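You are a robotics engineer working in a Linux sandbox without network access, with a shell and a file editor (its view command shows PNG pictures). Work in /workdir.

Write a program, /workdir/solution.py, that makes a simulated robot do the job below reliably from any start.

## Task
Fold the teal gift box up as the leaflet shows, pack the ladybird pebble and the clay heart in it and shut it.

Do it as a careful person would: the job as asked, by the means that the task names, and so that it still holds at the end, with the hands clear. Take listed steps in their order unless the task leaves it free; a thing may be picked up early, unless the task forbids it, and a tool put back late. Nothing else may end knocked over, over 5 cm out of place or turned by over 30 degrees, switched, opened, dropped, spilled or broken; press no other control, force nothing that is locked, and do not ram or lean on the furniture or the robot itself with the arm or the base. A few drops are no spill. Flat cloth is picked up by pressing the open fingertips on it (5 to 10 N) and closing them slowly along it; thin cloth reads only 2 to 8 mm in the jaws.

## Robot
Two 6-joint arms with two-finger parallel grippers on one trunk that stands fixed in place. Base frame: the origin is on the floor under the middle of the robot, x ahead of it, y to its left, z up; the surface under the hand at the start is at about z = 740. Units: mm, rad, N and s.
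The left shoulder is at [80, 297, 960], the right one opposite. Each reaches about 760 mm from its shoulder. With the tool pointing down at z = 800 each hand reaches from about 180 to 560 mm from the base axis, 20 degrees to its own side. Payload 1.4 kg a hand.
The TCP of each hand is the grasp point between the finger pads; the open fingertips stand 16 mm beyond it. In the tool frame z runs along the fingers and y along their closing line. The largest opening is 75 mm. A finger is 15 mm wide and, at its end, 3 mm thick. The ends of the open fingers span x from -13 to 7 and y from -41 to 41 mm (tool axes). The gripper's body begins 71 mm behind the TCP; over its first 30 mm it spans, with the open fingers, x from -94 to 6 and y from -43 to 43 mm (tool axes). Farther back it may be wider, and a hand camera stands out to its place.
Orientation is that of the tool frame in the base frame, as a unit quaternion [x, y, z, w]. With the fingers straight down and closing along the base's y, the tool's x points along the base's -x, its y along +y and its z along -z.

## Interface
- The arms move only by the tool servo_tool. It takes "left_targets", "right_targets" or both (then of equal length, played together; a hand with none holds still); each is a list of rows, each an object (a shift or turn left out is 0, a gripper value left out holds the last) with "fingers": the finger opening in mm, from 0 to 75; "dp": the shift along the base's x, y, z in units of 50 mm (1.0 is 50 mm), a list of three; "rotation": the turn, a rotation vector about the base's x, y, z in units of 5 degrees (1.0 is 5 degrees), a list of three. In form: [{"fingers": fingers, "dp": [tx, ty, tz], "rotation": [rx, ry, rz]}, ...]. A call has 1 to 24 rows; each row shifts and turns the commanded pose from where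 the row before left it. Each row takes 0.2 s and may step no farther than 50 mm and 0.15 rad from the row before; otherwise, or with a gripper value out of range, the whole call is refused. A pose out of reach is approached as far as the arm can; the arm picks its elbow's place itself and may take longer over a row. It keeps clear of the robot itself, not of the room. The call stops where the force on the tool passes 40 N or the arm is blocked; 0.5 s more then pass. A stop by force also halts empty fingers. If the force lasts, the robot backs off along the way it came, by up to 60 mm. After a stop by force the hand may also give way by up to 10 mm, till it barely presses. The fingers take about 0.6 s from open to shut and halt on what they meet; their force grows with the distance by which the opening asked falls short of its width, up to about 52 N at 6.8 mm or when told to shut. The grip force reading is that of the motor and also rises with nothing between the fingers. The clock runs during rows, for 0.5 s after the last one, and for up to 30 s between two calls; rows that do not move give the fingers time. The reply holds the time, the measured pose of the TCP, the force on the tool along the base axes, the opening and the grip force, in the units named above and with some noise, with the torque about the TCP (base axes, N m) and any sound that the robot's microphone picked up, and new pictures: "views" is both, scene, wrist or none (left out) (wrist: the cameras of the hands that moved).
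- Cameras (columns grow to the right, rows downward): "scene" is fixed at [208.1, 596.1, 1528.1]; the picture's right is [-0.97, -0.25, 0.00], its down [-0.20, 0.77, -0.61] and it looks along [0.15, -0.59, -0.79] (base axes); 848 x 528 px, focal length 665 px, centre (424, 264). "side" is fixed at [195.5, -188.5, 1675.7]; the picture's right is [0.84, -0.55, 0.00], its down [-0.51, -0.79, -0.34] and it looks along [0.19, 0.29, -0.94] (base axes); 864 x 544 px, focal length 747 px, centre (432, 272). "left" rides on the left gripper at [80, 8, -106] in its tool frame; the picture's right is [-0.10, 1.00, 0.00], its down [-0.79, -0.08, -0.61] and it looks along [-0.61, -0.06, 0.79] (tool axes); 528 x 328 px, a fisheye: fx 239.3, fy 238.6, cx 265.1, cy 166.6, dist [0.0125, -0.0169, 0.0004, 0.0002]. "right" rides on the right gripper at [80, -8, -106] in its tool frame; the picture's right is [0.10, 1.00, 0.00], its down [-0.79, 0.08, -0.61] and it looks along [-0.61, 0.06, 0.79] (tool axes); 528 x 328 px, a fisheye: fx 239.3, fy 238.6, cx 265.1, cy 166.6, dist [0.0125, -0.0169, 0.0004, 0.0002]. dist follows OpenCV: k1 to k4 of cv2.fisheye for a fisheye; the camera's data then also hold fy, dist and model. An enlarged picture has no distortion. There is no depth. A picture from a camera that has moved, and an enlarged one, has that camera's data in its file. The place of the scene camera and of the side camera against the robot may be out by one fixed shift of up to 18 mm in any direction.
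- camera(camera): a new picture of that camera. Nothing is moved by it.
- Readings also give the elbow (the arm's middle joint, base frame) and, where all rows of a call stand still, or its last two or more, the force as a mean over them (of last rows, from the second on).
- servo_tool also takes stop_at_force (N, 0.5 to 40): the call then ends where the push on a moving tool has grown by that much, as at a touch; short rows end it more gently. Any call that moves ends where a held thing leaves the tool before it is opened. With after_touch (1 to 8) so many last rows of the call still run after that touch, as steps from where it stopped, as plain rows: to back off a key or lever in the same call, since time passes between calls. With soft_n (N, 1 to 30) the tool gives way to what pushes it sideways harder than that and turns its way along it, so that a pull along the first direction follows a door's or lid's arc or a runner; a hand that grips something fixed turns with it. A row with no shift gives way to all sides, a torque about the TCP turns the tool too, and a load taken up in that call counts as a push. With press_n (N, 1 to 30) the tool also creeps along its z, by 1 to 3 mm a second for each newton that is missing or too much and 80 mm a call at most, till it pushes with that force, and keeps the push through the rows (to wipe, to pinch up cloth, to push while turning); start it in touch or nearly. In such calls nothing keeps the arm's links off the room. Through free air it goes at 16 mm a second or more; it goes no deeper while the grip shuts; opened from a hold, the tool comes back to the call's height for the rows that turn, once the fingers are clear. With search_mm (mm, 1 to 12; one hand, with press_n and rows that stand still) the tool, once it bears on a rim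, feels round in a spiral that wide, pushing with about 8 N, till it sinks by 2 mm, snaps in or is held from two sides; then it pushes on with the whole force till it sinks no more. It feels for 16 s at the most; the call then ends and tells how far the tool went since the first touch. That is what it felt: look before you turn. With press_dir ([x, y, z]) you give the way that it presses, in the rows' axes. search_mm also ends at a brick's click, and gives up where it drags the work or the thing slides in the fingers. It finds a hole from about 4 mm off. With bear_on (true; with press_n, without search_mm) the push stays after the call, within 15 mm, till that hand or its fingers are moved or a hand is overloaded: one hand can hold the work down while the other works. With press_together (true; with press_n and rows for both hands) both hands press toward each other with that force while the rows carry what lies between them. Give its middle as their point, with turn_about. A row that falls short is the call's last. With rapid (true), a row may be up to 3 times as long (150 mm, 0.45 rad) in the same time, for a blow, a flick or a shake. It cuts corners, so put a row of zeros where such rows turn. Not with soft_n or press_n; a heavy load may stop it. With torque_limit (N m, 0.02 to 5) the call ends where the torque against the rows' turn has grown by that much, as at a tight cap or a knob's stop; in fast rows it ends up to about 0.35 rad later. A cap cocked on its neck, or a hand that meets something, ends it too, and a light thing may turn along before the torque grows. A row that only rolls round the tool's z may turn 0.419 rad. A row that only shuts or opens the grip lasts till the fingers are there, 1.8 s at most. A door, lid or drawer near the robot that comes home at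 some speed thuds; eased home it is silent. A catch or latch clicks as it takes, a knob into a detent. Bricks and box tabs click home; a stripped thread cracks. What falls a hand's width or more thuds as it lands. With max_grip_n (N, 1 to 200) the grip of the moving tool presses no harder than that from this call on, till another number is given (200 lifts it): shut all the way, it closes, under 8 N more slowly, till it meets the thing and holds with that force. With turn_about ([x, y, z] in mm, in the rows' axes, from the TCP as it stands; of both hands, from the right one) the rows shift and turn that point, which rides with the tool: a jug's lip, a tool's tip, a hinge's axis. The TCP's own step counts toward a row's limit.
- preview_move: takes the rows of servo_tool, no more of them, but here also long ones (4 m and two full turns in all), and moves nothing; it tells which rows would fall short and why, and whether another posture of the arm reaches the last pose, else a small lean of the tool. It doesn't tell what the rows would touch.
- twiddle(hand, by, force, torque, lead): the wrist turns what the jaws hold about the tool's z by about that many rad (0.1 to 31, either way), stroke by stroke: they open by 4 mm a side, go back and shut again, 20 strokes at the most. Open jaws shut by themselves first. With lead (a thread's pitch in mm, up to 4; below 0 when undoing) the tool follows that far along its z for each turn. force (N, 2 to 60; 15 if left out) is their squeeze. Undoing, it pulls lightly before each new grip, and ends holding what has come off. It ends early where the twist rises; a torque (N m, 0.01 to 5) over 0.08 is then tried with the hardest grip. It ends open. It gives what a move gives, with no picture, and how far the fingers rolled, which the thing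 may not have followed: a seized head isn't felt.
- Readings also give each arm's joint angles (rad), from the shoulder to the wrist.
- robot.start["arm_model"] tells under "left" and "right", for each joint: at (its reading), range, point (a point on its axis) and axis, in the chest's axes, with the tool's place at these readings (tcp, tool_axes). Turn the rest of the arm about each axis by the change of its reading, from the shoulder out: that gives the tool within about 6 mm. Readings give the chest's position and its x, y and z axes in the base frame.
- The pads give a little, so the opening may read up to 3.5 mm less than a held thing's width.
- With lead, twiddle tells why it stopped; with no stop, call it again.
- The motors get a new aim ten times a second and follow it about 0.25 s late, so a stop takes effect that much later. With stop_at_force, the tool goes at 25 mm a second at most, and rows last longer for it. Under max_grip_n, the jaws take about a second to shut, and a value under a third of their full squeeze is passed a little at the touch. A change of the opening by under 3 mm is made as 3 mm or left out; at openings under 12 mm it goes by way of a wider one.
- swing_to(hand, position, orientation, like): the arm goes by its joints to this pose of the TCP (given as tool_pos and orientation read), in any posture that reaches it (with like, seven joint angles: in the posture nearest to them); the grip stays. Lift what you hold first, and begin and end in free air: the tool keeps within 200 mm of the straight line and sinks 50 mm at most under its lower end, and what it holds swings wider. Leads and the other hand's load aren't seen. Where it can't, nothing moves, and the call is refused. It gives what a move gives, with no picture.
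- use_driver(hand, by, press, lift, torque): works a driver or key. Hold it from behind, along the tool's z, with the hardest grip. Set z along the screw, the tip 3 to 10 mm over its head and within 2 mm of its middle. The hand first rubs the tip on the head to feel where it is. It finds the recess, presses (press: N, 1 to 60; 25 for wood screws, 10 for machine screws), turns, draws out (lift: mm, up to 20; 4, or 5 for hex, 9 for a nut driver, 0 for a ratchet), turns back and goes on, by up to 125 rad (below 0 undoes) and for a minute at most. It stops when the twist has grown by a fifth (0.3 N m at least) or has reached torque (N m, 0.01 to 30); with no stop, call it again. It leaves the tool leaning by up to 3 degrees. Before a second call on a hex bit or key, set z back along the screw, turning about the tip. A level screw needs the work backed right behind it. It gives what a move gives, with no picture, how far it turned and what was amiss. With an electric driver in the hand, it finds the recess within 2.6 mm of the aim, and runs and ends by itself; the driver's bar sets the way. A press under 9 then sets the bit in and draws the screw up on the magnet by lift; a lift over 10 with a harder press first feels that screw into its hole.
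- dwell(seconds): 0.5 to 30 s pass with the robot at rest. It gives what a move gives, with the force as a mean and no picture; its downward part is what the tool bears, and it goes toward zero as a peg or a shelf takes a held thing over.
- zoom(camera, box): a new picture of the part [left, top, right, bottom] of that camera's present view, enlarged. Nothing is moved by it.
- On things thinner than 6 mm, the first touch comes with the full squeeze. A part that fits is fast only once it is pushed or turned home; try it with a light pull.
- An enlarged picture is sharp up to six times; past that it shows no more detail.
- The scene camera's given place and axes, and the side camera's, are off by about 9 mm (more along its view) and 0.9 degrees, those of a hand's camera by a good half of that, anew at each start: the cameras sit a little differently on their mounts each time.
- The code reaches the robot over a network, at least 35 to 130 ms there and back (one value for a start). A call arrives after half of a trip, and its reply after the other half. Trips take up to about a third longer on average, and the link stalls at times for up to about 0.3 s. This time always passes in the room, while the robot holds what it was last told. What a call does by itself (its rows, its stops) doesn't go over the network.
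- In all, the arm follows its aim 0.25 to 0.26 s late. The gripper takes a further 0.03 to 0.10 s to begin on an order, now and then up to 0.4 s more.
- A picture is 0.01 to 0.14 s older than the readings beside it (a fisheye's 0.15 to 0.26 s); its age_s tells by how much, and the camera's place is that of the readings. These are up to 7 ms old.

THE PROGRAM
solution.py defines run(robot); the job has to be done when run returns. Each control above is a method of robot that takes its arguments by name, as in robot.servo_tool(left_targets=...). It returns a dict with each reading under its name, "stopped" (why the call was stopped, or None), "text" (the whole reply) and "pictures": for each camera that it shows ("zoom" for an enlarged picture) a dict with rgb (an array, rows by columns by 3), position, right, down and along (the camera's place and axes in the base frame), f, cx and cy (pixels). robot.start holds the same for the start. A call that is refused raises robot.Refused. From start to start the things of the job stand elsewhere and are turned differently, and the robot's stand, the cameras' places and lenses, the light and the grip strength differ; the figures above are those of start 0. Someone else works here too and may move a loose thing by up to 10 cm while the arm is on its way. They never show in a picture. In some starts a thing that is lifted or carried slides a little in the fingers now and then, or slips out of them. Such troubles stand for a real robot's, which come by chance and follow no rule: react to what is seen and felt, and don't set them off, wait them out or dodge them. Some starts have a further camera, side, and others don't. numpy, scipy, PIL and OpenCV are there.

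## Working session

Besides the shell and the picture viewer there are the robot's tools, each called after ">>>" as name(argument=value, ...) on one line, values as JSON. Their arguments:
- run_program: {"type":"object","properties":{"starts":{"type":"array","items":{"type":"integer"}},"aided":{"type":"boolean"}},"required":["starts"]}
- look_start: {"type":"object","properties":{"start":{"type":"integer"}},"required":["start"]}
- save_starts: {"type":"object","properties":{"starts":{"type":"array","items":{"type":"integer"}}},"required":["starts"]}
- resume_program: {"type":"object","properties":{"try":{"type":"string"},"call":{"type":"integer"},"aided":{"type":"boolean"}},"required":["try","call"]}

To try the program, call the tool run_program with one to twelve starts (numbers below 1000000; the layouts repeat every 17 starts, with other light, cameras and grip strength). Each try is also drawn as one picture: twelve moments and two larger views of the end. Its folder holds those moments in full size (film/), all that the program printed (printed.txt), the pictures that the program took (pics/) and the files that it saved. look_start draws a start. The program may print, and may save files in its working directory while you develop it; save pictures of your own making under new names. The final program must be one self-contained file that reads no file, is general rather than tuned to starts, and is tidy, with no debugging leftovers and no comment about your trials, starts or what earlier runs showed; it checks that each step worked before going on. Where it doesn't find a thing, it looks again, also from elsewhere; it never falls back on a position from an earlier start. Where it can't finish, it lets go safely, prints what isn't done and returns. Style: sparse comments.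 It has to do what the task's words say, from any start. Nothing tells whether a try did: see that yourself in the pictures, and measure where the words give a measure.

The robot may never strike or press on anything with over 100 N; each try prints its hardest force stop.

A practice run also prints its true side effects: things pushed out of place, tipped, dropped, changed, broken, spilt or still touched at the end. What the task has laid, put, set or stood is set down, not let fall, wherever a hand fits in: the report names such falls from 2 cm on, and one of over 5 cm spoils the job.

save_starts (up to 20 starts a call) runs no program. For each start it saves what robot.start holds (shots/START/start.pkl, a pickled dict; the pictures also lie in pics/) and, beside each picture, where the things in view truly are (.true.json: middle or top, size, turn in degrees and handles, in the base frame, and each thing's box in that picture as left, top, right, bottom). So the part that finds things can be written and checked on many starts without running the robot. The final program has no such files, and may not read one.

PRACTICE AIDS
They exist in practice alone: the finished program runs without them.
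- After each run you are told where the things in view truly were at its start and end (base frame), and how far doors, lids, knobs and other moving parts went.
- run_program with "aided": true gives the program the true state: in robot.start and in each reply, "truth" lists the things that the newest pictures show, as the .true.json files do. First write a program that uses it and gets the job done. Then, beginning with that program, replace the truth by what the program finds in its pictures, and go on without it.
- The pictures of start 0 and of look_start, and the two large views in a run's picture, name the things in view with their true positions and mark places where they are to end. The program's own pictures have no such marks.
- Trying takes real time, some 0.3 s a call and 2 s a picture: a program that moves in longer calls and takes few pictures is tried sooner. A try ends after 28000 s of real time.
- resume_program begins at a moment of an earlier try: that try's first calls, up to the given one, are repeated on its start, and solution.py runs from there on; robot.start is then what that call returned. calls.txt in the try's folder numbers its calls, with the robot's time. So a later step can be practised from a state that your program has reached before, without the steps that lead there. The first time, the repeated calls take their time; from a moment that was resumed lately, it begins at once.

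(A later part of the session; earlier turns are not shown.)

```bash
cd /workdir && cat src/a_arm.py src/b_box.py
```

```text
from functools import cache
from itertools import product

import cv2
import numpy as np
from scipy import ndimage as ndi
from scipy.spatial.transform import Rotation

NAME = {-1: "left", 1: "right"}
TABLE = 740.0
TIP = np.array([1.0, 0.0, 16.0])
STIFFNESS = np.array([80.0, 80.0, 80.0, 10.0, 10.0, 10.0])
FRICTION = np.radians([0.2, 0.36, 0.44, 0.36, 0.24, 0.28])
SAG = np.radians([0, 0.05, 0.02, 0.45, 0.5, 0])
WEIGHTS = np.triu(np.ones((6, 6))) * np.array([0, 1.47, 0.98, 0.47, 0.4, 0.6]) * 9.81e-3

# Balls (x, y, z, radius) that cover a finger and the rest of the hand, from the fingertips.
FINGER = np.array([(0, 0, -5, 5), (-6, 0, -17, 9), (-3, 0, -33, 9), (-23, 0, -33, 10), (-9, 3, -55, 15), (-36, 3, -55, 16), (-12, 9, -76, 19), (-48, 8, -76, 21)])
PALM = np.array([(x, y, -102, 21) for x in (-13, -45, -77) for y in (-27, 0, 27)] + [(-45, 0, -138, 35), (-45, 0, -178, 40), (22, 0, -115, 12), (48, 0, -122, 14), (88, 0, -132, 32)])

inv, norm = np.linalg.inv, np.linalg.norm


class Trouble(Exception):
    pass


def cos(deg):
    return np.cos(np.radians(deg))


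def sin(deg):
    return np.sin(np.radians(deg))


def rot(v):
    return cv2.Rodrigues(np.asarray(v, float))[0]


def rotvec(R):
    return Rotation.from_matrix(R).as_rotvec()


def unit(v):
    v = np.asarray(v, float)
    return v / (norm(v, axis=-1, keepdims=True) + 1e-12)


def wrap(deg):
    return (deg + 180) % 360 - 180


def steps(a, b, size):
    return np.linspace(a, b, int(np.ceil(abs(b - a) / size)) + 1)


def frame(p=(0, 0, 0), R=np.eye(3)):
    T = np.eye(4)
    T[:3, :3], T[:3, 3] = R, p
    return T


def twist(x):
    return frame(x[:3], rot(x[3:6]))


def on_table(x, y, yaw):
    return frame([x, y, TABLE], rot([0, 0, np.radians(yaw)]))


def turn_about(point, axis, deg):
    R = rot(np.radians(deg) * np.asarray(axis))
    return frame(point - R @ point, R)


def apply(T, P):
    return np.asarray(P, float) @ T[:3, :3].T + T[:3, 3]


def blend(A, B, s):
    return frame(A[:3, 3] + s * (B - A)[:3, 3], rot(s * rotvec(B[:3, :3] @ A[:3, :3].T)) @ A[:3, :3])


def tool(point, wrist, camera, side=1):
    """Fingertips at point, with the wrist and the camera that way from them; side -1 mirrors all in x."""
    mirror = np.array([side, 1.0, 1.0])
    z, x = -unit(wrist * mirror), camera * mirror
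    x = unit(x - z * (z @ x))
    return frame(point * mirror, np.c_[x, np.cross(z, x), z])


def shifted(T, *by):
    return frame(by) @ T


def backed(T, by):
    return T @ frame([0, 0, -by])


class Arm:
    """Kinematics of one arm, as its motors read it and as it truly stands."""

    KEEP = [0, 1, 3, 4, 5, 6]

    def __init__(self, name, start):
        model, chest = start["arm_model"][name], np.array(start["chest position"])
        self.name = name
        self.at, self.range, point, axis = (np.array(model[k])[self.KEEP] for k in ("at", "range", "point", "axis"))
        self.point, self.axis = point + chest, unit(axis)
        self.tcp = frame(model["tcp"] + chest, rot(rotvec(np.array(model["tool_axes"]).T)))
        self.errors = np.zeros(21)  # joint offsets, arm's foot, camera's mount, fingertips
        self.read(start)
        self.settle()

    def read(self, reply):
        get = lambda key: np.array(reply[f"{self.name}_{key}"])
        self.reading = frame(get("tool_pos"), Rotation.from_quat(get("orientation")).as_matrix())
        self.q = self.solve(self.reading, get("joint angles")[self.KEEP], self.nominal)[0]
        self.opening = float(get("opening"))

    def settle(self):
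        self.command, self.aim_q, self.load, self.lead = self.reading, self.q, np.zeros(6), np.zeros(6)

    def nominal(self, q):
        R, t = np.eye(3), np.zeros(3)
        points, axes = np.empty((6, 3)), np.empty((6, 3))
        for j, (p, a) in enumerate(zip(self.point, self.axis)):
            points[j], axes[j] = R @ p + t, R @ a
            R = R @ rot(a * (q[j] - self.at[j]))
            t = points[j] - R @ p
        return frame(t, R) @ self.tcp, points, axes

    def true(self, q):
        T, points, axes = self.nominal(q)
        centres = np.array([points[0], points[1:3].mean(0), points[2:4].mean(0), *points[4:], apply(T, [-44, 0, -95])])
        lever = WEIGHTS @ centres - WEIGHTS.sum(1)[:, None] * points
        torque = axes[:, 1] * lever[:, 0] - axes[:, 0] * lever[:, 1]
        T, points, axes = self.nominal(q + self.errors[:6] + SAG * torque)
        foot = frame(self.point[0]) @ twist(self.errors[6:12]) @ frame(-self.point[0])
        return foot @ T @ frame(TIP + self.errors[18:]), apply(foot, points), axes @ foot[:3, :3].T

    def solve(self, goal, q, model):
        for _ in range(30):
            T, points, axes = model(q)
            miss = np.r_[goal[:3, 3] - T[:3, 3], 200 * rotvec(goal[:3, :3] @ T[:3, :3].T)]
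            if norm(miss) < 0.03:
                break
            J = np.c_[np.cross(axes, T[:3, 3] - points), 200 * axes]
            step = np.linalg.solve(J @ J.T + (20 + miss @ miss / 4) * np.eye(6), J @ miss)
            q = np.clip(q + step * min(1, 0.5 / np.abs(step).max()), *self.range.T)
        return q, norm(miss)

    def posture(self, goal):
        """Joint angles for goal, or None if the arm can't take it with room to spare."""
        out = apply(goal, [-45, 0, -182]) - self.point[0]
        q, miss = self.solve(goal, np.array([-np.arctan2(out[1], out[0]), 0.8, 1.5, 0.8, 1.57, 0]), self.true)
        spare = min(*(q - self.range[:, 0]), *(self.range[:, 1] - q))
        bulk = apply(goal, [[88, 0, -132], [-45, 0, -110], [-45, 0, -182]])
        near_trunk = (bulk[:, 0] < [215, 240, 230]) & (bulk[:, 2] < 950)
        cramped = near_trunk.any() or norm((bulk[0] - self.point[0])[:2]) < 120
        return q if miss < 1 and spare > 0.08 and q[2] > 0.65 and not cramped else None

    def balls(self, q, opening):
        T, points, axes = self.true(q)
        finger = FINGER + (0, opening / 2, 0, 0)
        hand = np.r_[finger, finger * (1, -1, 1, 1), PALM]
        links = [apply(T, [-45, 0, -182]) + 68 * axes[4], *np.linspace(points[3], points[2], 5)]
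        return np.c_[np.r_[apply(T, hand[:, :3]), links], np.r_[hand[:, 3], [40] * 6]]

    @property
    def pose(self):
        return self.true(self.q)[0]

    @property
    def aim(self):
        return self.true(self.aim_q)[0]

    def row(self, goal, load):
        """The servo row that brings the tips to goal and has the soft joints push there with load."""
        q = self.solve(goal, self.aim_q, self.true)[0]
        self.lead = np.clip(self.lead + 1.6 * (q - self.aim_q), -FRICTION, FRICTION)
        self.aim_q, self.load = q, load
        T, points, axes = self.true(q)
        torque = np.c_[np.cross(axes, T[:3, 3] - points), axes] @ load / 1000
        old, new = self.command, self.nominal(q + self.lead + torque * (1 / STIFFNESS + SAG))[0]
        shift, turn = (new - old)[:3, 3], rotvec(new[:3, :3] @ old[:3, :3].T)
        part = 1 / max(1, norm(shift) / 49, norm(turn) / 0.148)
        self.command = blend(old, new, part)
        return {"dp": (part * shift / 50).tolist(), "rotation": (part * np.degrees(turn) / 5).tolist()}


CARD = 3.0
CORNER = [(47.5 + 20 * cos(a), 241 + 20 * sin(a)) for a in (0, 30, 60, 90)]

# The flat blank, x along its length and y toward the lid. name: parent, hinge point, way out from it, outline.
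MIDDLE = {
    "base": (None, (0, 0), (0, 1), [(83, -49), (83, 49)]),
    "front": ("base", (0, -49), (0, -1), [(80, -110), (80, -49)]),
    "back": ("base", (0, 49), (0, 1), [(80, 49), (80, 110)]),
    "lid": ("back", (0, 110), (0, 1), [(72.3, 110), (72.3, 204.3)]),
    "tuck": ("lid", (0, 204.3), (0, 1), [(67.5, 204.3), *CORNER]),
}
PAIRED = {
    "front ear": ("front", (80, 0), (1, 0), [(80, -108.3), (100, -106.5), (125, -91.5), (125, -52.5), (80, -52.5)]),
    "back ear": ("back", (80, 0), (1, 0), [(80, 52.5), (125, 52.5), (125, 91.5), (100, 106.5), (80, 108.3)]),
    "wing": ("lid", (72.3, 0), (1, 0), [(72.3, 112.5), (92, 119.5), (101, 126), (113, 138), (124.3, 153), (124.3, 181), (72.3, 199.6)]),
    "outer": ("base", (83, 0), (1, 0), [(83, -50.6), (144.2, -50.6), (144.2, 50.6), (83, 50.6)]),
    "top": ("outer", (144.2, 0), (1, 0), [(144.2, -46.5), (151, -46.3), (151, 46.3), (144.2, 46.5)]),
    "inner": ("top", (151, 0), (1, 0), [(151, -46.3), (210.7, -43.8), (210.7, 43.8), (151, 46.3)]),
}


class Panel:
    def __init__(self, parent, hinge, out, outline):
        self.parent, self.outline = parent, np.array(outline, float)
        self.hinge, self.out = np.array([*hinge, CARD / 2]), np.array([*out, 0.0])
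        self.axis = np.cross(self.out, [0, 0, 1])
        self.normals = unit(np.roll(self.outline, -1, 0) - self.outline)[:, ::-1] * (1, -1)

    def beyond(self, P):
        return (P[..., :2] @ self.normals.T - np.sum(self.normals * self.outline, 1)).max(-1)

    def distance(self, P):
        return np.hypot(np.maximum(self.beyond(P), 0), P[..., 2] - CARD / 2)


def make_panels():
    panels = {name: Panel(*spec[:3], spec[3] + [(-x, y) for x, y in spec[3][::-1]]) for name, spec in MIDDLE.items()}
    for side in NAME:
        for name, (parent, hinge, _, outline) in PAIRED.items():
            parent = (parent, side) if parent in PAIRED else parent
            panels[name, side] = Panel(parent, (side * hinge[0], 0), (side, 0), [(side * x, y) for x, y in outline[::side]])
    return panels


PANELS = make_panels()


def folded(angles):
    """For each panel, the transform from the flat blank to its folded place."""
    frames = {None: np.eye(4)}
    for name, panel in PANELS.items():
        frames[name] = frames[panel.parent] @ turn_about(panel.hinge, panel.axis, angles.get(name, 0))
    return frames
```

```bash
cd /workdir && cat src/d_hands.py src/e_job.py
```

```text
class Hands:
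    """Moves the fingertips through poses given in the frame of the box."""

    def __init__(self, robot):
        self.robot = robot
        self.arms = {side: Arm(name, robot.start) for side, name in NAME.items()}
        self.place = np.zeros(3)
        self.angles = dict.fromkeys(list(PANELS)[1:], 0.0)
        self.obstacles = np.array([(0.0, 0, 0, 1)])
        self.clicks = 0

    @property
    def box(self):
        return on_table(*self.place)

    def call(self, name, **arguments):
        reply = getattr(self.robot, name)(**arguments)
        for arm in self.arms.values():
            arm.read(reply)
        self.clicks += "click" in reply["text"]
        return reply

    def aim(self, side):
        return inv(self.box) @ self.arms[side].aim

    def pose(self, side):
        return inv(self.box) @ self.arms[side].pose

    def play(self, rows, **options):
        count = max(map(len, rows.values()))
        rows = {NAME[side] + "_targets": r + [{"dp": [0, 0, 0]}] * (count - len(r)) for side, r in rows.items()}
        for i in range(0, count, 24):
            reply = self.call("servo_tool", **{key: r[i:i + 24] for key, r in rows.items()}, **options)
            if reply["stopped"] or "out of reach" in reply["text"]:
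                for arm in self.arms.values():
                    if arm.name + "_targets" in rows:
                        arm.settle()
                raise Trouble(f"a move was cut short ({reply['stopped'] or 'out of reach'})")

    def move(self, paths, step=25, **options):
        """paths: per side, poses or (pose, load) or (pose, load, opening); the hands keep in step."""
        rows, asked = {side: [] for side in paths}, {}
        for k in range(max(map(len, paths.values()))):
            legs, count = [], 1
            for side, path in paths.items():
                point, arm = path[min(k, len(path) - 1)], self.arms[side]
                T, load, *opening = point if isinstance(point, tuple) else (point, (0, 0, 0))
                A, B = arm.aim, self.box @ T
                F, G = arm.load, (np.r_[load, 0, 0, 0][:6].reshape(2, 3) @ self.box[:3, :3].T).ravel()
                turn = norm(rotvec(B[:3, :3] @ A[:3, :3].T))
                count = max(count, norm((B - A)[:3, 3]) / step, turn / 0.12 + norm((G - F)[:3]) / 5)
                legs.append((side, A, B, F, G, opening))
            for side, A, B, F, G, opening in legs:
                leg = [self.arms[side].row(blend(A, B, s), F + s * (G - F)) for s in steps(0, 1, 1 / count)[1:]]
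                if opening and opening[0] != asked.get(side):
                    leg[0]["fingers"] = asked[side] = float(opening[0])
                rows[side] += leg
        self.play(rows, **options)

    def go(self, side, *path, **options):
        self.move({side: path}, **options)

    def room(self, side, postures, opening=0, angles=None, alone=False):
        """How far the arm stays from everything, for each posture and each of its balls."""
        balls = np.array([self.arms[side].balls(q, opening) for q in postures])
        P, other = balls[..., :3], self.arms[-side]
        things = self.obstacles if alone else np.r_[self.obstacles, other.balls(other.aim_q, other.opening) + (0, 0, 0, 8)]
        frames = folded(angles or self.angles)
        gaps = [panel.distance(apply(inv(self.box @ frames[name]), P)) for name, panel in PANELS.items()]
        gaps += [P[..., 2] - TABLE, np.maximum(P[..., 0] - 170, P[..., 2] - 900)]
        gaps += [(norm(P[:, :, None] - things[:, :3], axis=-1) - things[:, 3]).min(-1)]
        return np.min(gaps, 0) - balls[..., 3]

    def route(self, side, goal, opening):
        """The shortest clear chain of postures to goal, by way of up to two others."""
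        arm = self.arms[side]
        ends = [arm.aim_q, arm.posture(goal)]
        if ends[1] is None:
            raise Trouble(f"the {arm.name} arm can't reach {np.round(goal[:3, 3])}")
        first, last = self.room(side, ends, opening)
        span = lambda a, b: norm((a - b) * (400, 400, 350, 250, 200, 110), axis=-1)

        @cache
        def lack(i, k):
            qs = nodes[i] + np.outer(steps(0, 1, 18 / (1 + span(nodes[i], nodes[k]))), nodes[k] - nodes[i])
            need = np.minimum(first - 8 + 0.08 * span(qs, ends[0])[:, None], last - 8 + 0.08 * span(qs, ends[1])[:, None])
            return max(0, (np.minimum(need, 18) - self.room(side, qs, opening)).max())

        nodes, near = list(ends), ([], [])
        if not lack(0, 1):
            return ends
        for T, group in zip((arm.aim, goal), near):
            for back, out, up in product((0, 70), (0, 70, 170), (0, 50, 120, 200)):
                q = arm.posture(shifted(T, -back, -side * out, up))
                if q is not None:
                    group.append(len(nodes))
                    nodes.append(q)
        chains = sorted(((0, i, k, 1) for i, k in product(*near)), key=lambda c: sum(span(nodes[i], nodes[k]) for i, k in zip(c, c[1:])))
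        for slack in (0, 6, 12, 20):
            for chain in chains:
                if all(lack(chain[i], chain[i + 1]) <= slack for i in (0, 2, 1)):
                    return [nodes[i] for i in chain]
        raise Trouble(f"the {arm.name} arm has no clear way")

    def swing(self, side, goal, opening=None):
        """A free move, evenly in all joints."""
        arm, rows = self.arms[side], []
        chain = self.route(side, self.box @ goal, max(arm.opening, opening or 0))
        for start, end in zip(chain, chain[1:]):
            A, B = arm.true(start)[0], arm.true(end)[0]
            count = 1 + 1.1 * max(norm((B - A)[:3, 3]) / 34, norm(rotvec(B[:3, :3] @ A[:3, :3].T)) / 0.12, np.abs(end - start).max() / 0.12)
            rows += [arm.row(arm.true(start + s * (end - start))[0], np.zeros(6)) for s in [*steps(0, 1, 1 / count)[1:], 1]]
        if opening is not None:
            rows[0]["fingers"] = opening
        self.play({side: rows})

    def grip(self, side, opening, force=200):
        self.play({side: [{"fingers": opening}] + [{"dp": [0, 0, 0]}] * 3}, max_grip_n=force)

    def wait(self, seconds):
        self.call("dwell", seconds=seconds)


STATION = np.array([400.0, 0.0, -90.0])
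FRONTWARD, OUTWARD, UP = np.array([(0.0, -1, 0), (1, 0, 0), (0, 0, 1)])
LOW_SPOTS = [(side * x, y) for side in NAME for x, y in ((180, -10), (115, -15), (100, -78), (40, -85))]
SPOTS = LOW_SPOTS + [(side * x, y) for side in NAME for x, y in ((100, 78), (98, 163), (30, 232))]


def home(side):
    return on_table(*STATION) @ tool((240, -20, 150), (0.45, -0.1, 1), FRONTWARD, side)


class Job(Hands):
    def __init__(self, robot):
        super().__init__(robot)
        self.near_edge = 190

    def stroke(self, change, spots):
        """Finds two spots and ways to hold the hands for sliding the blank by change."""
        places = [on_table(*self.place + s * change) for s in steps(0, 1, 1 / max(2, norm(change[:2]) / 14 + abs(change[2]) / 6))]
        tracks = [np.array([apply(B, [*spot, CARD + 1]) for B in places]) for spot in spots]
        tracks = [t for t in tracks if t[:, 0].min() > max(self.near_edge + 25, 250)]
        start = self.place

        @cache
        def way(side, i):
            for wrist, camera in (((-0.1, -0.45 * side, 1), (-0.3, -side, 0)), ((-0.35, -0.3 * side, 1), (-1, -0.7 * side, 0)), ((0.1, -0.7 * side, 1), (0.2, -side, 0))):
                path, fits = [tool(p, wrist, camera) for p in tracks[i]], True
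                for s in (0, 1, 0.5):
                    q = self.arms[side].posture(shifted(path[int(s * (len(path) - 1))], 0, 0, 25)) if fits else None
                    self.place = start + s * change
                    fits = q is not None and self.room(side, [q], alone=True).min() > 12
                self.place = start
                if fits:
                    return [inv(self.box) @ T for T in path]

        strain = lambda side, i: np.max(norm(tracks[i][:, :2] - (420, -170 * side), axis=1)) ** 2
        pairs = [(l, r) for l, r in product(range(len(tracks)), repeat=2) if (tracks[l] - tracks[r])[:, 1].min() > 130 and norm(tracks[l][0] - tracks[r][0]) > 190]
        for l, r in sorted(pairs, key=lambda p: strain(-1, p[0]) + strain(1, p[1])):
            if way(-1, l) and way(1, r):
                return {-1: way(-1, l), 1: way(1, r)}

    def slide(self, goal, spots):
        """Presses both hands' tips on the flat card and slides it toward goal."""
        whole = np.r_[goal[:2] - self.place[:2], wrap(goal[2] - self.place[2])]
        for parts in range(int(abs(whole[2]) / 70) + 1, 9):
            change = whole / (1, 1, parts)
            paths = self.stroke(change, spots)
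            if paths:
                break
        else:
            raise Trouble("the blank lies out of reach")
        press = np.array([0, 0, -7.0])
        for side, p in paths.items():
            self.swing(side, shifted(p[0], 0, 0, 30), 0)
        self.move({side: [shifted(p[0], 0, 0, 8), p[0], (p[0], press)] for side, p in paths.items()}, step=15)
        for side, p in paths.items():
            ways = [unit((B - A)[:3, 3]) for A, B in zip(p, p[1:])]
            p = [(shifted(T, *4 * way), press + 3.2 * way) for T, way in zip(p[1:], ways)]
            paths[side] = p + [p[-1], p[-1][0], shifted(p[-1][0], 0, 0, 12), shifted(p[-1][0], 0, 0, 30)]
        self.move(paths)
        self.place = self.place + change

    def rest(self, *sides):
        for side in sides or NAME:
            self.swing(side, inv(self.box) @ home(side), 0)

    def hold(self, side, x, y, load=(0, 0, -20), wrist=(0.75, -0.1, 1), camera=OUTWARD):
        T = shifted(tool((x, y, CARD), wrist, camera, side), 0, 0, 2)
        self.swing(side, shifted(backed(T, 15), 0, 0, 20), 0)
        self.go(side, shifted(T, 0, 0, 8), T, (T, (0, 0, load[2])), (T, load), step=15)

    def let_go(self, side):
        T = self.aim(side)
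        self.go(side, T, shifted(backed(T, 15), 0, 0, 20))

    def crease(self, name, point):
        """The hinge's frame at a point of the flap: origin, function of the angle giving the flap's way, radius."""
        panel = PANELS[name]
        T = folded(self.angles)[panel.parent]
        point = np.array([*point, CARD / 2])
        radius = (point - panel.hinge) @ panel.out
        return apply(T, point - radius * panel.out), lambda a: T[:3, :3] @ (cos(a) * panel.out + sin(a) * np.array(UP)), radius

    def prise(self, side, name, edge, by, lean=0, skew=0, gap=4.5):
        """One finger presses the card down behind the crease, the other grips the flap's cut edge, and the hand rolls."""
        panel = PANELS[name]
        camera = side * OUTWARD if panel.out[1] else FRONTWARD
        span, edge = 75 - gap, np.array([*edge, CARD])
        square = turn_about(edge, UP, skew)
        upright = tool(edge + 5.5 * sin(lean) * UP, cos(lean) * UP + sin(lean) * camera, camera)
        heel = apply(square, edge - (span - 3) * panel.out)

        def rolled(a, middle, at_heel, at_edge, push=0):
            T = turn_about(heel, panel.axis, a - 2.4) @ square @ shifted(upright, *-middle * panel.out)
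            return T, np.r_[-(at_heel + at_edge) * UP - push * panel.out, np.cross(heel - T[:3, 3], (at_edge - at_heel) * UP)]

        T, load = rolled(0, 37.5 - gap, 20, 4)
        self.swing(side, shifted(T, 0, 0, 25), 75)
        self.go(side, shifted(T, 0, 0, 6), T, (T, load), step=10)
        path = [(*rolled(0, span / 2, 20, 4), span - 5)] * 3
        path += [(*rolled(a, span / 2 - a / 20, 26, -3, 4.5), span - 5 - 3.1 * (a > 10) - 3.1 * (a > 28)) for a in [1, 2, 4, *steps(6, by, 3)]]
        self.go(side, *path, max_grip_n=200)
        self.wait(3)
        self.show("prise", side); self.snap("prise", side)
        T, load, _ = path[-1]
        self.go(side, (T, load / 2, 75), (T, load / 4), T, shifted(backed(T, 15), 0, 0, 20))

    def sweep(self, side, name, point, wrist, camera, end, force=0.8, bite=9, inward=None):
        """The path of a finger that hooks the flap's edge and then follows its outer face round the hinge."""
        origin, way, radius = self.crease(name, point)
        T = tool((0, 0, 0), wrist, camera, side)
        slant = np.degrees(np.arctan2(-T[:3, 2] @ way(90), -T[:3, 2] @ way(0)))
        path = []
        for a in steps(self.angles[name], end, min(8, 800 / radius)):
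            finger = max(a, slant)
            tip = origin + radius * way(a) - bite * way(finger) + np.interp(a - slant, (0, 90), (4, 1.5)) * way(finger - 90)
            if inward is not None:
                tip += np.interp(a, (115, 150), (0, 1)) * (inward[0] * np.array([1, 0, 0]) - inward[1] * way(a))
            tip[2] = max(tip[2], 2.5)
            path.append((shifted(T, *tip), force * min(1, (a - self.angles[name]) / 60) * way(a + 90)))
        return shifted(path[0][0], *12 * unit(way(slant - 90) * (1, 1, 0))), path
```

```bash
cd /workdir && cat dev/dbg.py dev/x1.py dev/cal7.py ed.py mont.py
```

```text
import pickle, builtins, traceback
np.set_printoptions(precision=1, suppress=True, linewidth=200)
_out=open('out.txt','w')
def print(*a): builtins.print(*a,file=_out,flush=True)
TN={'front wall':'front','back wall':'back','lid':'lid','tuck flap':'tuck'}
for _s,_n in NAME.items():
    for _a,_b in (('front ear','front ear'),('back ear','back ear'),('lid wing','wing'),('outer wall','outer'),('wall top','top'),('inner wall','inner')): TN[f'{_n} {_a}']=(_b,_s)
def short(k): return k if isinstance(k,str) else ''.join(w[0] for w in k[0].split())+'?RL'[k[1]]
def fmt(A): return ' '.join(f'{short(k)}={v:.0f}' for k,v in A.items() if abs(v)>1.5)
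class Spy:
    def __init__(s,robot):
        s.r=robot; s.start=robot.start; s.Refused=robot.Refused; s.n=globals().get('N0',0); s.truth={}; s.log=[]; s.moved=0; s.t=0; s.note(robot.start)
    def note(s,r):
        for t in r.get('truth',[]): s.truth[t['name'].replace('teal gift box ','')]=dict(t,n=s.n)
    def fresh(s): return {k:t for k,t in s.truth.items() if t['n']>=s.moved}
    def true_angles(s): return {TN[k]:s.fresh()[k]['now'] for k in TN if k in s.fresh()}
    def __getattr__(s,name):
        def f(**kw):
            r=getattr(s.r,name)(**kw); s.n+=1
            if 'left_tool_pos' in r: s.moved=s.n; s.t=r['time']; s.last=r
            s.note(r)
            s.log.append(dict(n=s.n,name=name,r={k:v for k,v in r.items() if k!='pictures'}))
            for l in r['text'].split('\n'):
                if not l.startswith(('left_','right_','time','chest','left joints','right joints','taken')) and 'times; it has' not in l and l.strip(): print('  >>',s.n,l[:200])
            return r
        return f
class Debug:
    trace=0
    def go(s,side,*path,**kw):
        if not s.trace or len(path)<8: return super().go(side,*path,**kw)
        for k in range(0,len(path),s.trace):
            super().go(side,*path[k:k+s.trace],**dict(kw,views='wrist')); T,G=s.pose(side),s.aim(side); b=s.robot.truth['teal gift box']
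            s.save(s.robot.last['pictures'][NAME[side]],'tr')
            print('  ',s.robot.n,k+s.trace,T[:3,3].round(),'e',(T-G)[:3,3].round(),np.degrees(rotvec(T[:3,:3]@G[:3,:3].T)).round(),'F',(s.box[:3,:3].T@s.robot.last[NAME[side]+'_wrist_force']).round(),'o',s.arms[side].opening,'g',s.robot.last[NAME[side]+'_gripper_force'],b['centre'],b['yaw'],fmt(s.robot.true_angles()))
    def show(s,tag,*sides):
        for h in sides:
            T,G=s.pose(h),s.aim(h)
            print(s.robot.n,tag,'?RL'[h],'p',T[:3,3],'err',(T-G)[:3,3],'F',s.box[:3,:3].T@s.robot.last[NAME[h]+'_wrist_force'],'o',s.arms[h].opening,'g',s.robot.last[NAME[h]+'_gripper_force'],'q',np.degrees(s.arms[h].q).round())
    def save(s,p,tag): cv2.imwrite(f'p{s.robot.n:03d}_{tag}.jpg',p['rgb'][...,::-1])
    def snap(s,tag,*cams,at=(0,20,60),w=520):
        for cam in cams or ('scene',):
            if cam in NAME: s.save(s.robot.camera(camera=NAME[cam])['pictures'][NAME[cam]],tag); continue
            if not hasattr(s,'_c'+cam): setattr(s,'_c'+cam,s.robot.camera(camera=cam)['pictures'][cam])
            c=getattr(s,'_c'+cam); d=apply(s.box,at)-c['position']; z=d@c['along']
            u=d@c['right']/z*c['f']+c['cx']; v=d@c['down']/z*c['f']+c['cy']; k=w/2*c['f']/z
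            s.save(s.robot.zoom(camera=cam,box=[int(max(0,u-k)),int(max(0,v-k*.63)),int(min(u+k,c['rgb'].shape[1])),int(min(v+k*.63,c['rgb'].shape[0]))])['pictures']['zoom'],tag)
        b=s.robot.truth.get('teal gift box')
        if b: print(s.robot.n,f't={s.robot.t:.0f}',tag,b['centre'],b['yaw'],b['tilt'],fmt(s.robot.true_angles()))
    def mark(s,tag):
        st=dict(n=s.robot.n,place=s.place.tolist(),angles={k:float(v) for k,v in s.angles.items()},arms={h:{k:np.asarray(getattr(a,k)).tolist() for k in ('errors','command','aim_q','load','lead')} for h,a in s.arms.items()})
        open(f'mark_{tag}.txt','w').write(f'\nSTATE={st!r}\nN0={s.robot.n}\n'); print('MARK',tag,s.robot.n)
    def restore(s):
        s.place=np.array(STATE['place']); s.angles=dict(STATE['angles'])
        for h,a in s.arms.items():
            for k,v in STATE['arms'][h].items(): setattr(a,k,np.array(v))
            a.load=np.r_[a.load,0,0,0][:6]
class Oracle(Debug,Job):
    def look(s,*moved,**kw):
        s.wait(.5)
        for c in ('left','right'): s.robot.camera(camera=c)
        s.snap('look')
        s.angles.update(s.robot.true_angles()); t=s.robot.fresh(); b=t['teal gift box']
        F=folded(s.angles); P=[[0,0]]; Q=[b['centre'][:2]]
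        for k,n in TN.items():
            if k in t and (isinstance(n,str) or n[0] in('outer','top','inner')): P.append(apply(F[n],PANELS[n].hinge)[:2]); Q.append(t[k]['pivot'][:2])
        P,Q=np.array(P)@[1,1j],np.array(Q)@[1,1j]; z=np.sum((Q-Q.mean())*np.conj(P-P.mean()))+3000*np.exp(1j*np.radians(b['yaw'])); z/=abs(z); c=Q.mean()-z*P.mean()
        s.place=np.array([c.real,c.imag,np.degrees(np.angle(z))])
        if np.abs(c+z*P-Q).max()>2: s.place=np.array([*b['centre'][:2],b['yaw']])
def run(robot):
    spy=Spy(robot)
    try:
        if 'arm_model' not in spy.start: spy.start=dict(spy.start,arm_model=ARM_MODEL)
        main(spy)
    except Trouble as e: print('TROUBLE',e)
    except Exception: print(traceback.format_exc())
    finally: pickle.dump(spy.log,open('log.pkl','wb'))
def oracle(spy):
    j=Oracle(spy)
    for h,a in j.arms.items(): a.errors[:18]=CAL[NAME[h]]
    j.place=STATION.copy()
    if 'STATE' in globals(): j.restore()
    return j
def main(spy):
    j=oracle(spy); j.look(); j.rest()
    j.prise(1,'back',(92,107.3),42,0,-5); j.look()
    if j.angles['back']<3: return
    j.hold(-1,170,10); j.look()
    pre,path=j.sweep(1,'back',(80,195),(.8,-.2,1),OUTWARD,138,1.2,12)
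    j.swing(1,shifted(pre,0,0,30),0); j.go(1,pre,*path); j.show('sw',1); j.snap('sw')
    j.wait(8); j.go(1,*[p[0] for p in path[::-1][:14]]); j.go(1,backed(j.aim(1),40)); j.let_go(-1); j.rest(); j.look(); j.mark('back')
    for k in range(3):
        j.slide(j.place+(STATION-j.place)*1.2,LOW_SPOTS); j.rest(); j.look()
        if np.abs((j.place-STATION)/(12,12,5)).max()<1: break
    j.mark('s2')
    for s in NAME: j.prise(s,('inner',s),(s*210.7,-25),50,22); j.rest(s); j.look()
    j.prise(1,'front',(60,-110),32); j.look(); j.mark('prised')
CAL={}
CAL['left']=[0.00284, -0.00807, 0.00749, -0.01205, 0.00946, -0.02073, 1.26334, -0.42013, -0.70863, 0.0012, -0.01096, -0.0041, 5.71801, 2.3509, -8.97581, -0.00796, -0.00489, 0.00067]
CAL['right']=[-0.00957, -0.00578, 0.00159, 0.03721, -0.03949, 0.06898, 7.72301, -1.81826, -2.53575, -0.00254, -0.01013, -0.01378, -3.54215, -0.30174, 3.40921, 0.00594, -0.00669, 0.00388]
ARM_MODEL={'left': {'at': [0.72239, 0.20717, 0.0, 1.44234, 1.48842, 1.56259, 0.71977], 'range': [[-2.58309, 3.01942], [-1.53589, 2.05949], [0.0, 0.0], [0.03491, 3.05433], [-1.53589, 1.53589], [0.03491, 3.10669], [-2.05949, 2.05949]], 'point': [[60.0, 300.0, -40.9], [75.0, 286.8, 0.0], [75.0, 286.8, 0.0], [115.7, 250.9, 258.4], [302.5, 86.2, 298.9], [332.3, 60.0, 225.1], [302.6, 85.8, 189.6]], 'axis': [[0.0, 0.0, -1.0], [0.6612, 0.7502, 0.0], [0.0, 0.0, 0.0], [0.6612, 0.7502, 0.0], [0.6612, 0.7502, 0.0], [0.7502, -0.6612, 0.0037], [0.0026, 0.0086, 1.0]], 'slides': [False, False, False, False, False, False, False], 'tcp': [258.3, 84.8, 58.7], 'tool_axes': [[-1.0, 0.0027, 0.0026], [0.0026, 1.0, -0.0086], [-0.0026, -0.0086, -1.0]]}, 'right': {'at': [0.2227, 0.39706, 0.0, 1.45752, 1.28282, 1.56382, 0.22235], 'range': [[-2.58309, 3.01942], [-1.53589, 2.05949], [0.0, 0.0],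 [0.03491, 3.05433], [-1.53589, 1.53589], [0.03491, 3.10669], [-2.05949, 2.05949]], 'point': [[60.0, -300.0, -40.9], [79.5, -295.6, 0.0], [79.5, -295.6, 0.0], [179.1, -273.0, 243.5], [424.8, -217.3, 232.5], [463.7, -208.6, 158.6], [425.2, -217.0, 123.2]], 'axis': [[0.0, 0.0, 1.0], [-0.2209, 0.9753, 0.0], [0.0, 0.0, 0.0], [-0.2209, 0.9753, 0.0], [-0.2209, 0.9753, 0.0], [-0.9753, -0.2209, -0.0041], [0.0025, 0.0076, -1.0]], 'slides': [False, False, False, False, False, False, False], 'tcp': [381.6, -216.0, -7.9], 'tool_axes': [[-1.0, -0.0003, -0.0025], [-0.0003, 1.0, 0.0076], [0.0025, 0.0076, -1.0]]}}
def sub(f,a,b,n=1):
    s=open(f).read(); assert s.count(a)==n or (n==0 and a in s),(s.count(a),a); open(f,'w').write(s.replace(a,b))
def cut(f,a,b,new):
    s=open(f).read(); i=s.index(a); j=s.index(b,i+1) if b else len(s); open(f,'w').write(s[:i]+new+s[j:])
import sys, cv2, numpy as np
def mont(files, out, cols, w):
    ims=[]
    for f in files:
        im=cv2.imread(f) if isinstance(f,str) else f
        h=int(im.shape[0]*w/im.shape[1]); im=cv2.resize(im,(w,h),interpolation=cv2.INTER_AREA if w<im.shape[1] else cv2.INTER_CUBIC)
        if isinstance(f,str): cv2.putText(im,'/'.join(f.split('/')[-3:]),(3,12),0,0.4,(0,0,255),1)
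        ims.append(im)
    H=max(i.shape[0] for i in ims)
    rows=(len(ims)+cols-1)//cols
    M=np.zeros((rows*H,cols*w,3),np.uint8)
    for k,im in enumerate(ims): M[k//cols*H:k//cols*H+im.shape[0],k%cols*w:k%cols*w+w]=im
    cv2.imwrite(out,M)
if __name__=='__main__':
    mont(sys.argv[4:],sys.argv[1],int(sys.argv[2]),int(sys.argv[3]))
```

View /workdir/start0/pics/000_scene.png

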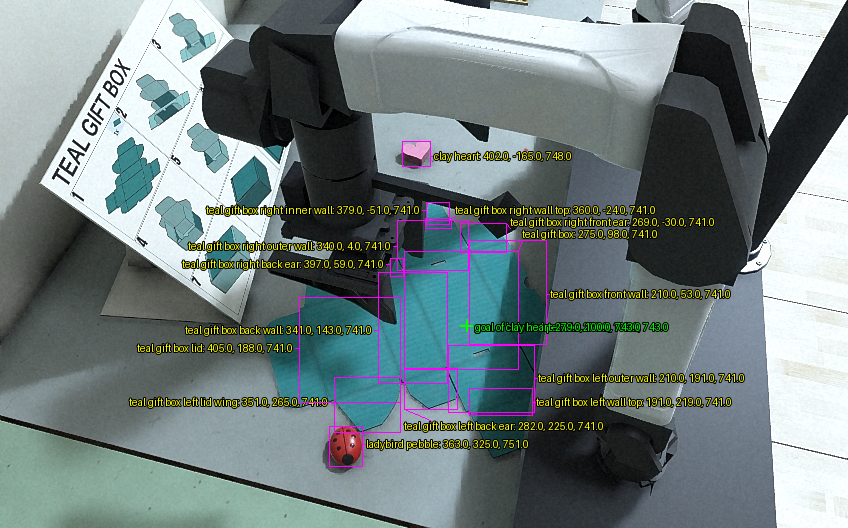

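```bash
cd /workdir && ls v pics runs shots shots/7 shots/7/pics; sed -n '/def prise/,/def sweep/p' runs/027_start7/solution.py; sed -n '/^def main/,$p' runs/027_start7/solution.py; cat dev/util.py dev/track0.py t6.py
```

```text
pics:

runs:
002_start6
003_start7
004_start15
004_start7
005_start7
006_start7
007_start7
008_start7
009_start7
010_start7
011_start7
012_start7
013_start7
014_start7
015_start7
016_start7
017_start7
018_start7
019_start7
020_start7
021_start7
022_start7
023_start7
024_start7
025_start7
026_start7
027_start7
028_start7
029_start7
030_start7
031_start7
032_start7
033_start7
034_start7
035_start7
036_start7
037_start7
038_start7
039_start7
040_start7
041_start7
042_start7
043_start7

shots:
0
1
10
11
12
13
14
15
16
2
3
4
5
6
7
8
9

shots/7:
pics
start.pkl

shots/7/pics:
000_left.json
000_left.png
000_left.true.json
000_right.json
000_right.png
000_right.true.json
000_scene.json
000_scene.png
000_scene.true.json
000_side.json
000_side.png
000_side.true.json

v:
fing.pkl
fit15.pkl
fit7.pkl
m.png
m2.png
rect.png
    def prise(self, side, name, point, normal, by, push, lift):
        """Pushes a fingertip against the cut edge of a flap that lies low and lifts it by friction."""
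        panel, start = PANELS[name], max(0, self.angles[name])
        normal = unit([*normal, 0])
        camera = np.cross(normal, UP) * (side if abs(normal[0]) > 0.7 else side * np.sign(normal[1]))
        flap = lambda a: turn_about(panel.hinge, panel.axis, a)
        edge = apply(flap(start), [*point, 0])
        T = tool(edge * (1, 1, 0) + 2.7 * normal, UP + 0.16 * normal, camera)
        before, down = shifted(T, *7 * normal), np.array([0, 0, -4.0])
        self.swing({side: shifted(before, 0, 0, 30 + edge[2])}, 0)
        self.go(side, shifted(before, 0, 0, 8), before, (before, down), (T, down - 2 * normal), (T, down - push * normal), (T, down / 4 - push * normal), step=10)
        path = [(flap(a) @ T, flap(start + a)[:3, :3] @ (-push * normal + (0, 0, lift * min(1, a / 12)))) for a in [0.5, 1, 2, *steps(4, by, 3)]]
        self.go(side, *path, step=12)
        self.wait(3)
        self.show("prise", side); self.snap("prise", side)
        P = path[-1][0]
        self.go(side, P, shifted(P, *25 * normal + (0, 0, 10)), shifted(P, *25 * normal + (0, 0, 25)))

    def sweep(self, side, name, point, wrist, camera, end, force=0.8, bite=9, inward=None):
def main(spy):
    j=oracle(spy); j.hold(-1,-10,15)
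    for k in range(3):
        if j.angles['back']>8: break
        j.prise(1,'back',(87,194.3),(.34,.94),34,(6,7,8)[k],1.1); j.look()
    if j.angles['back']<3: return
    j.let_go(-1); j.hold(-1,165,10)
    pre,path=j.sweep(1,'back',(80,195),(.8,.05,1),OUTWARD,138,1.2,12)
    j.swing({1:shifted(pre,0,0,40)}); j.go(1,pre)
    for k in range(0,len(path),8): j.go(1,*path[k:k+8]); j.show('sw',1); j.snap('sw')
    j.wait(8); j.go(1,*[p[0] for p in path[::-1][:14]]); j.go(1,shifted(j.aim(1),100,0,0)); j.let_go(-1); j.rest(); j.look(); j.mark('back')
import numpy as np, json, cv2, pickle, glob
from scipy.spatial.transform import Rotation as Rot
np.set_printoptions(precision=1, suppress=True, linewidth=200)
def pic(f):
    c={k:(np.array(v) if isinstance(v,list) else v) for k,v in json.load(open(f[:-4]+'.json')).items()}
    c['rgb']=cv2.imread(f)[...,::-1].copy(); return c
def proj(c,P):
    d=np.array(P)-c['position']; x,y,z=d@c['right'],d@c['down'],d@c['along']
    if c.get('model')=='fisheye':
        r=np.hypot(x,y)+1e-9; t=np.arctan2(r,z); k=c['dist']; t=t*(1+k[0]*t**2+k[1]*t**4+k[2]*t**6+k[3]*t**8)
        return np.stack([x/r*t*c['f']+c['cx'],y/r*t*c['fy']+c['cy']],-1)
    return np.stack([x/z*c['f']+c['cx'],y/z*c['f']+c['cy']],-1)
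from util import *
from kin import *
from scipy import ndimage as ndi
def arc(c,r,a0,a1,n): return [(c[0]+r*np.cos(a),c[1]+r*np.sin(a)) for a in np.radians(np.linspace(a0,a1,n))]
# chains of the right half, card on the left of the direction of travel
CH=[[(11,-110),(80.3,-110)],[(81,-108.2),(100,-106.5),(125,-91.5),(125,-56)],[(127,-50.6),(145,-50.6)],[(146,-46.5),(210.7,-43.8),(210.7,-11)],[(210.7,11),(210.7,43.8),(146,46.5)],[(145,50.6),(127,50.6)],
[(125,56),(125,91.5),(100,106.5)],[(92,119.5),(101,126),(113,138),(124.3,153),(124.3,181),(74,199)],[(67.5,208),(67.5,240)],[(47,261),(0,261)],[(74.7,-10),(74.7,10)],[(79.5,10),(79.5,-10)]]
def samples(step=3):
    P,N,I=[],[],[]; k=0
    for ch in CH:
        for a,b in zip(ch,ch[1:]):
            a,b=np.array(a),np.array(b); L=np.linalg.norm(b-a); t=(b-a)/L
            for s in np.arange(2,L-1.5,step):
                for m in (1,-1):
                    P.append([*((a+t*s)*[m,1]),0]); N.append([t[1]*m,-t[0],0]); I.append(k)
            k+=1
    return np.array(P),np.array(N),np.array(I)
SP,SN,SI=samples()
def teal(rgb):
    f=rgb.astype('f4'); return cv2.GaussianBlur((f[...,1]+f[...,2])/2-f[...,0],(0,0),.7)
def samp(im,uv): return ndi.map_coordinates(im,[uv[...,1],uv[...,0]],order=1,mode='nearest')
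def match(c,T,V,P,N,rng):
    uv=proj(c,P); t=proj(c,P+np.cross(N,[0,0,1]))-uv; n=np.stack([t[:,1],-t[:,0]],1); n/=np.linalg.norm(n,axis=1)[:,None]
    n*=np.sign(np.sum(n*(proj(c,P+N)-uv),1))[:,None]
    s=np.arange(-rng-3,rng+3.01,.5); L=uv[:,None]+s[None,:,None]*n[:,None]
    pr=samp(T,L); g=(pr[:,4:-8]-pr[:,8:-4]); k=np.clip(g.argmax(1),1,g.shape[1]-2); i=np.arange(len(P))
    a,b,d=g[i,k-1],g[i,k],g[i,k+1]; off=s[k+6]+.5*np.clip(.5*(a-d)/np.minimum(a-2*b+d,-1e-6),-1,1)
    q=uv+n*off[:,None]; h,w=T.shape
    ok=(b>10)&(q[:,0]>4)&(q[:,0]<w-5)&(q[:,1]>4)&(q[:,1]<h-5)&(samp(V,q+4*n)>.7*samp(V,q-3*n))&(b>=a)&(b>=d)
    return ok,q,n
def moved(c,x):
    R=rot(x[3:]); d=dict(c); d['position']=c['position']+x[:3]
    for k in ('right','down','along'): d[k]=R@c[k]
    return d
def fitcam(c,P,N,rngs=(25,18,12,8,5,3,2,2)):
    T=teal(c['rgb']); V=cv2.GaussianBlur(c['rgb'].astype('f4').mean(2),(0,0),1)
    for rng in rngs:
        ok,q,n=match(c,T,V,P,N,rng)
        for it in range(3):
            f=lambda x:np.sum((proj(moved(c,x),P[ok])-q[ok])*n[ok],1)
            r=f(np.zeros(6)); J=np.stack([(f(e*1e-4)-r)/1e-4 for e in np.eye(6)],1)
            w=1/(1+(r/(rng*.25))**2); H=(J.T*w)@J+np.diag([.01]*3+[100]*3)
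            c=moved(c,-np.linalg.solve(H,(J.T*w)@r))
    return c,ok,q,n,r,H
import sys; sys.path.insert(0,'dev')
from track0 import *
from scipy.optimize import least_squares
np.set_printoptions(precision=2)
A=lambda c:Rot.from_matrix(np.stack([c['right'],c['down'],c['along']],1)).as_matrix()
ims=[];SAVE={}
for st in (7,15):
  start,out=pickle.load(open(f'v/fit{st}.pkl','rb'))
  for hand in ('left','right'):
    ch=Chain(start['arm_model'][hand],np.array([0,0,960.]))
    D=[];mounts=[];V=[]
    for h,cmd,r,c,ok,q_,n,med in out:
        if h!=hand or med>.25 or ok.sum()<150: continue
        c0=r['pictures'][h]; p=np.array(r[h+'_tool_pos']); R=Rot.from_quat(r[h+'_orientation']).as_matrix(); q=np.array(r[h+'_joint angles'])[[0,1,3,4,5,6]]
        q,_=ch.inverse(p,R,q); tp,tR,pts,ax=ch.forward(q)
        ms=[(1.47,(pts[1]+pts[2])/2,1),(.98,(pts[2]+pts[3])/2,2),(.47,pts[4],3),(.4,pts[5],4),(.6,p+R@[-44,0,-95],5)]
        tau=np.array([sum(ax[j]@np.cross(x-pts[j],[0,0,-9.81e-3*m]) for m,x,l in ms if l>=j) for j in range(6)])
        qc,_=ch.inverse(*cmd,q)
        q=q+np.radians(tau*[0,.05,.02,.45,.5,0]-np.tanh((qc-q)/.001)*[.12,.04,0,0,.04,.05])
        mounts.append(np.r_[R.T@(c0['position']-p),Rot.from_matrix(R.T@A(c0)).as_rotvec()]); D.append((q,c['position'],A(c)))
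        if r[h+'_opening']>70: V.append(c0['rgb'].max(2)); o=r[h+'_opening']
    m=np.mean(mounts,0)
    def f(x):
        e=[]
        for q,cp,cR in D:
            p,R,_,_=ch.forward(q+x[:6]); B=rot(x[9:12]); p=ch.point[0]+B@(p-ch.point[0])+x[6:9]; R=B@R
            P=p+R@(m[:3]+x[12:15]); C=R@rot(x[15:18])@rot(m[3:])
            e+=[*(P+200*C[:,2]-cp-200*cR[:,2])/.5,*Rot.from_matrix(C@cR.T).as_rotvec()/.002]
        return np.r_[e,x/np.r_[[.01]*3,[.03]*3,[5]*3,[.012]*3,[5]*3,[.007]*3]]
    s=least_squares(f,np.zeros(18),x_scale='jac'); x=s.x
    print(st,hand,o,m[:3],np.degrees(x[:6]),x[6:9],np.degrees(x[9:12]),x[12:15],np.degrees(x[15:]),s.fun[:-18].reshape(-1,6).std(0))
    open(f'dev/cal{st}.py','w' if hand=='left' else 'a').write(('CAL={}\n' if hand=='left' else '')+f'CAL[{hand!r}]={x.round(5).tolist()}\n')
    C=rot(x[15:18])@rot(m[3:]); c=dict(c0,position=m[:3]+x[12:15],right=C[:,0],down=C[:,1],along=C[:,2])
    Vm=np.sort(V,0)[-2]; SAVE[st,hand]=(c,Vm)
    k=5; Y,Z=np.meshgrid(np.arange(-75,75,1/k),np.arange(25,-75,-1/k))
    uv=proj(c,np.stack([0*Y+6.5,Y,Z],-1)).astype('f4'); im=cv2.cvtColor(np.clip(cv2.remap(Vm,uv[...,0],uv[...,1],cv2.INTER_CUBIC)*1.6,0,255).astype('u1'),8)
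    for y in range(-70,75,10): cv2.line(im,((y+75)*k,0),((y+75)*k,2000),(0,200,255),1); cv2.putText(im,str(y),((y+75)*k,12),0,.4,(0,0,255))
    for z in range(-70,25,10): cv2.line(im,(0,(25-z)*k),(2000,(25-z)*k),(0,200,255),1); cv2.putText(im,str(z),(0,(25-z)*k),0,.4,(0,0,255))
    ims.append(im)
cv2.imwrite('v/m.png',np.vstack([np.hstack(ims[:2]),np.hstack(ims[2:])])); pickle.dump(SAVE,open('v/fing.pkl','wb'))
```

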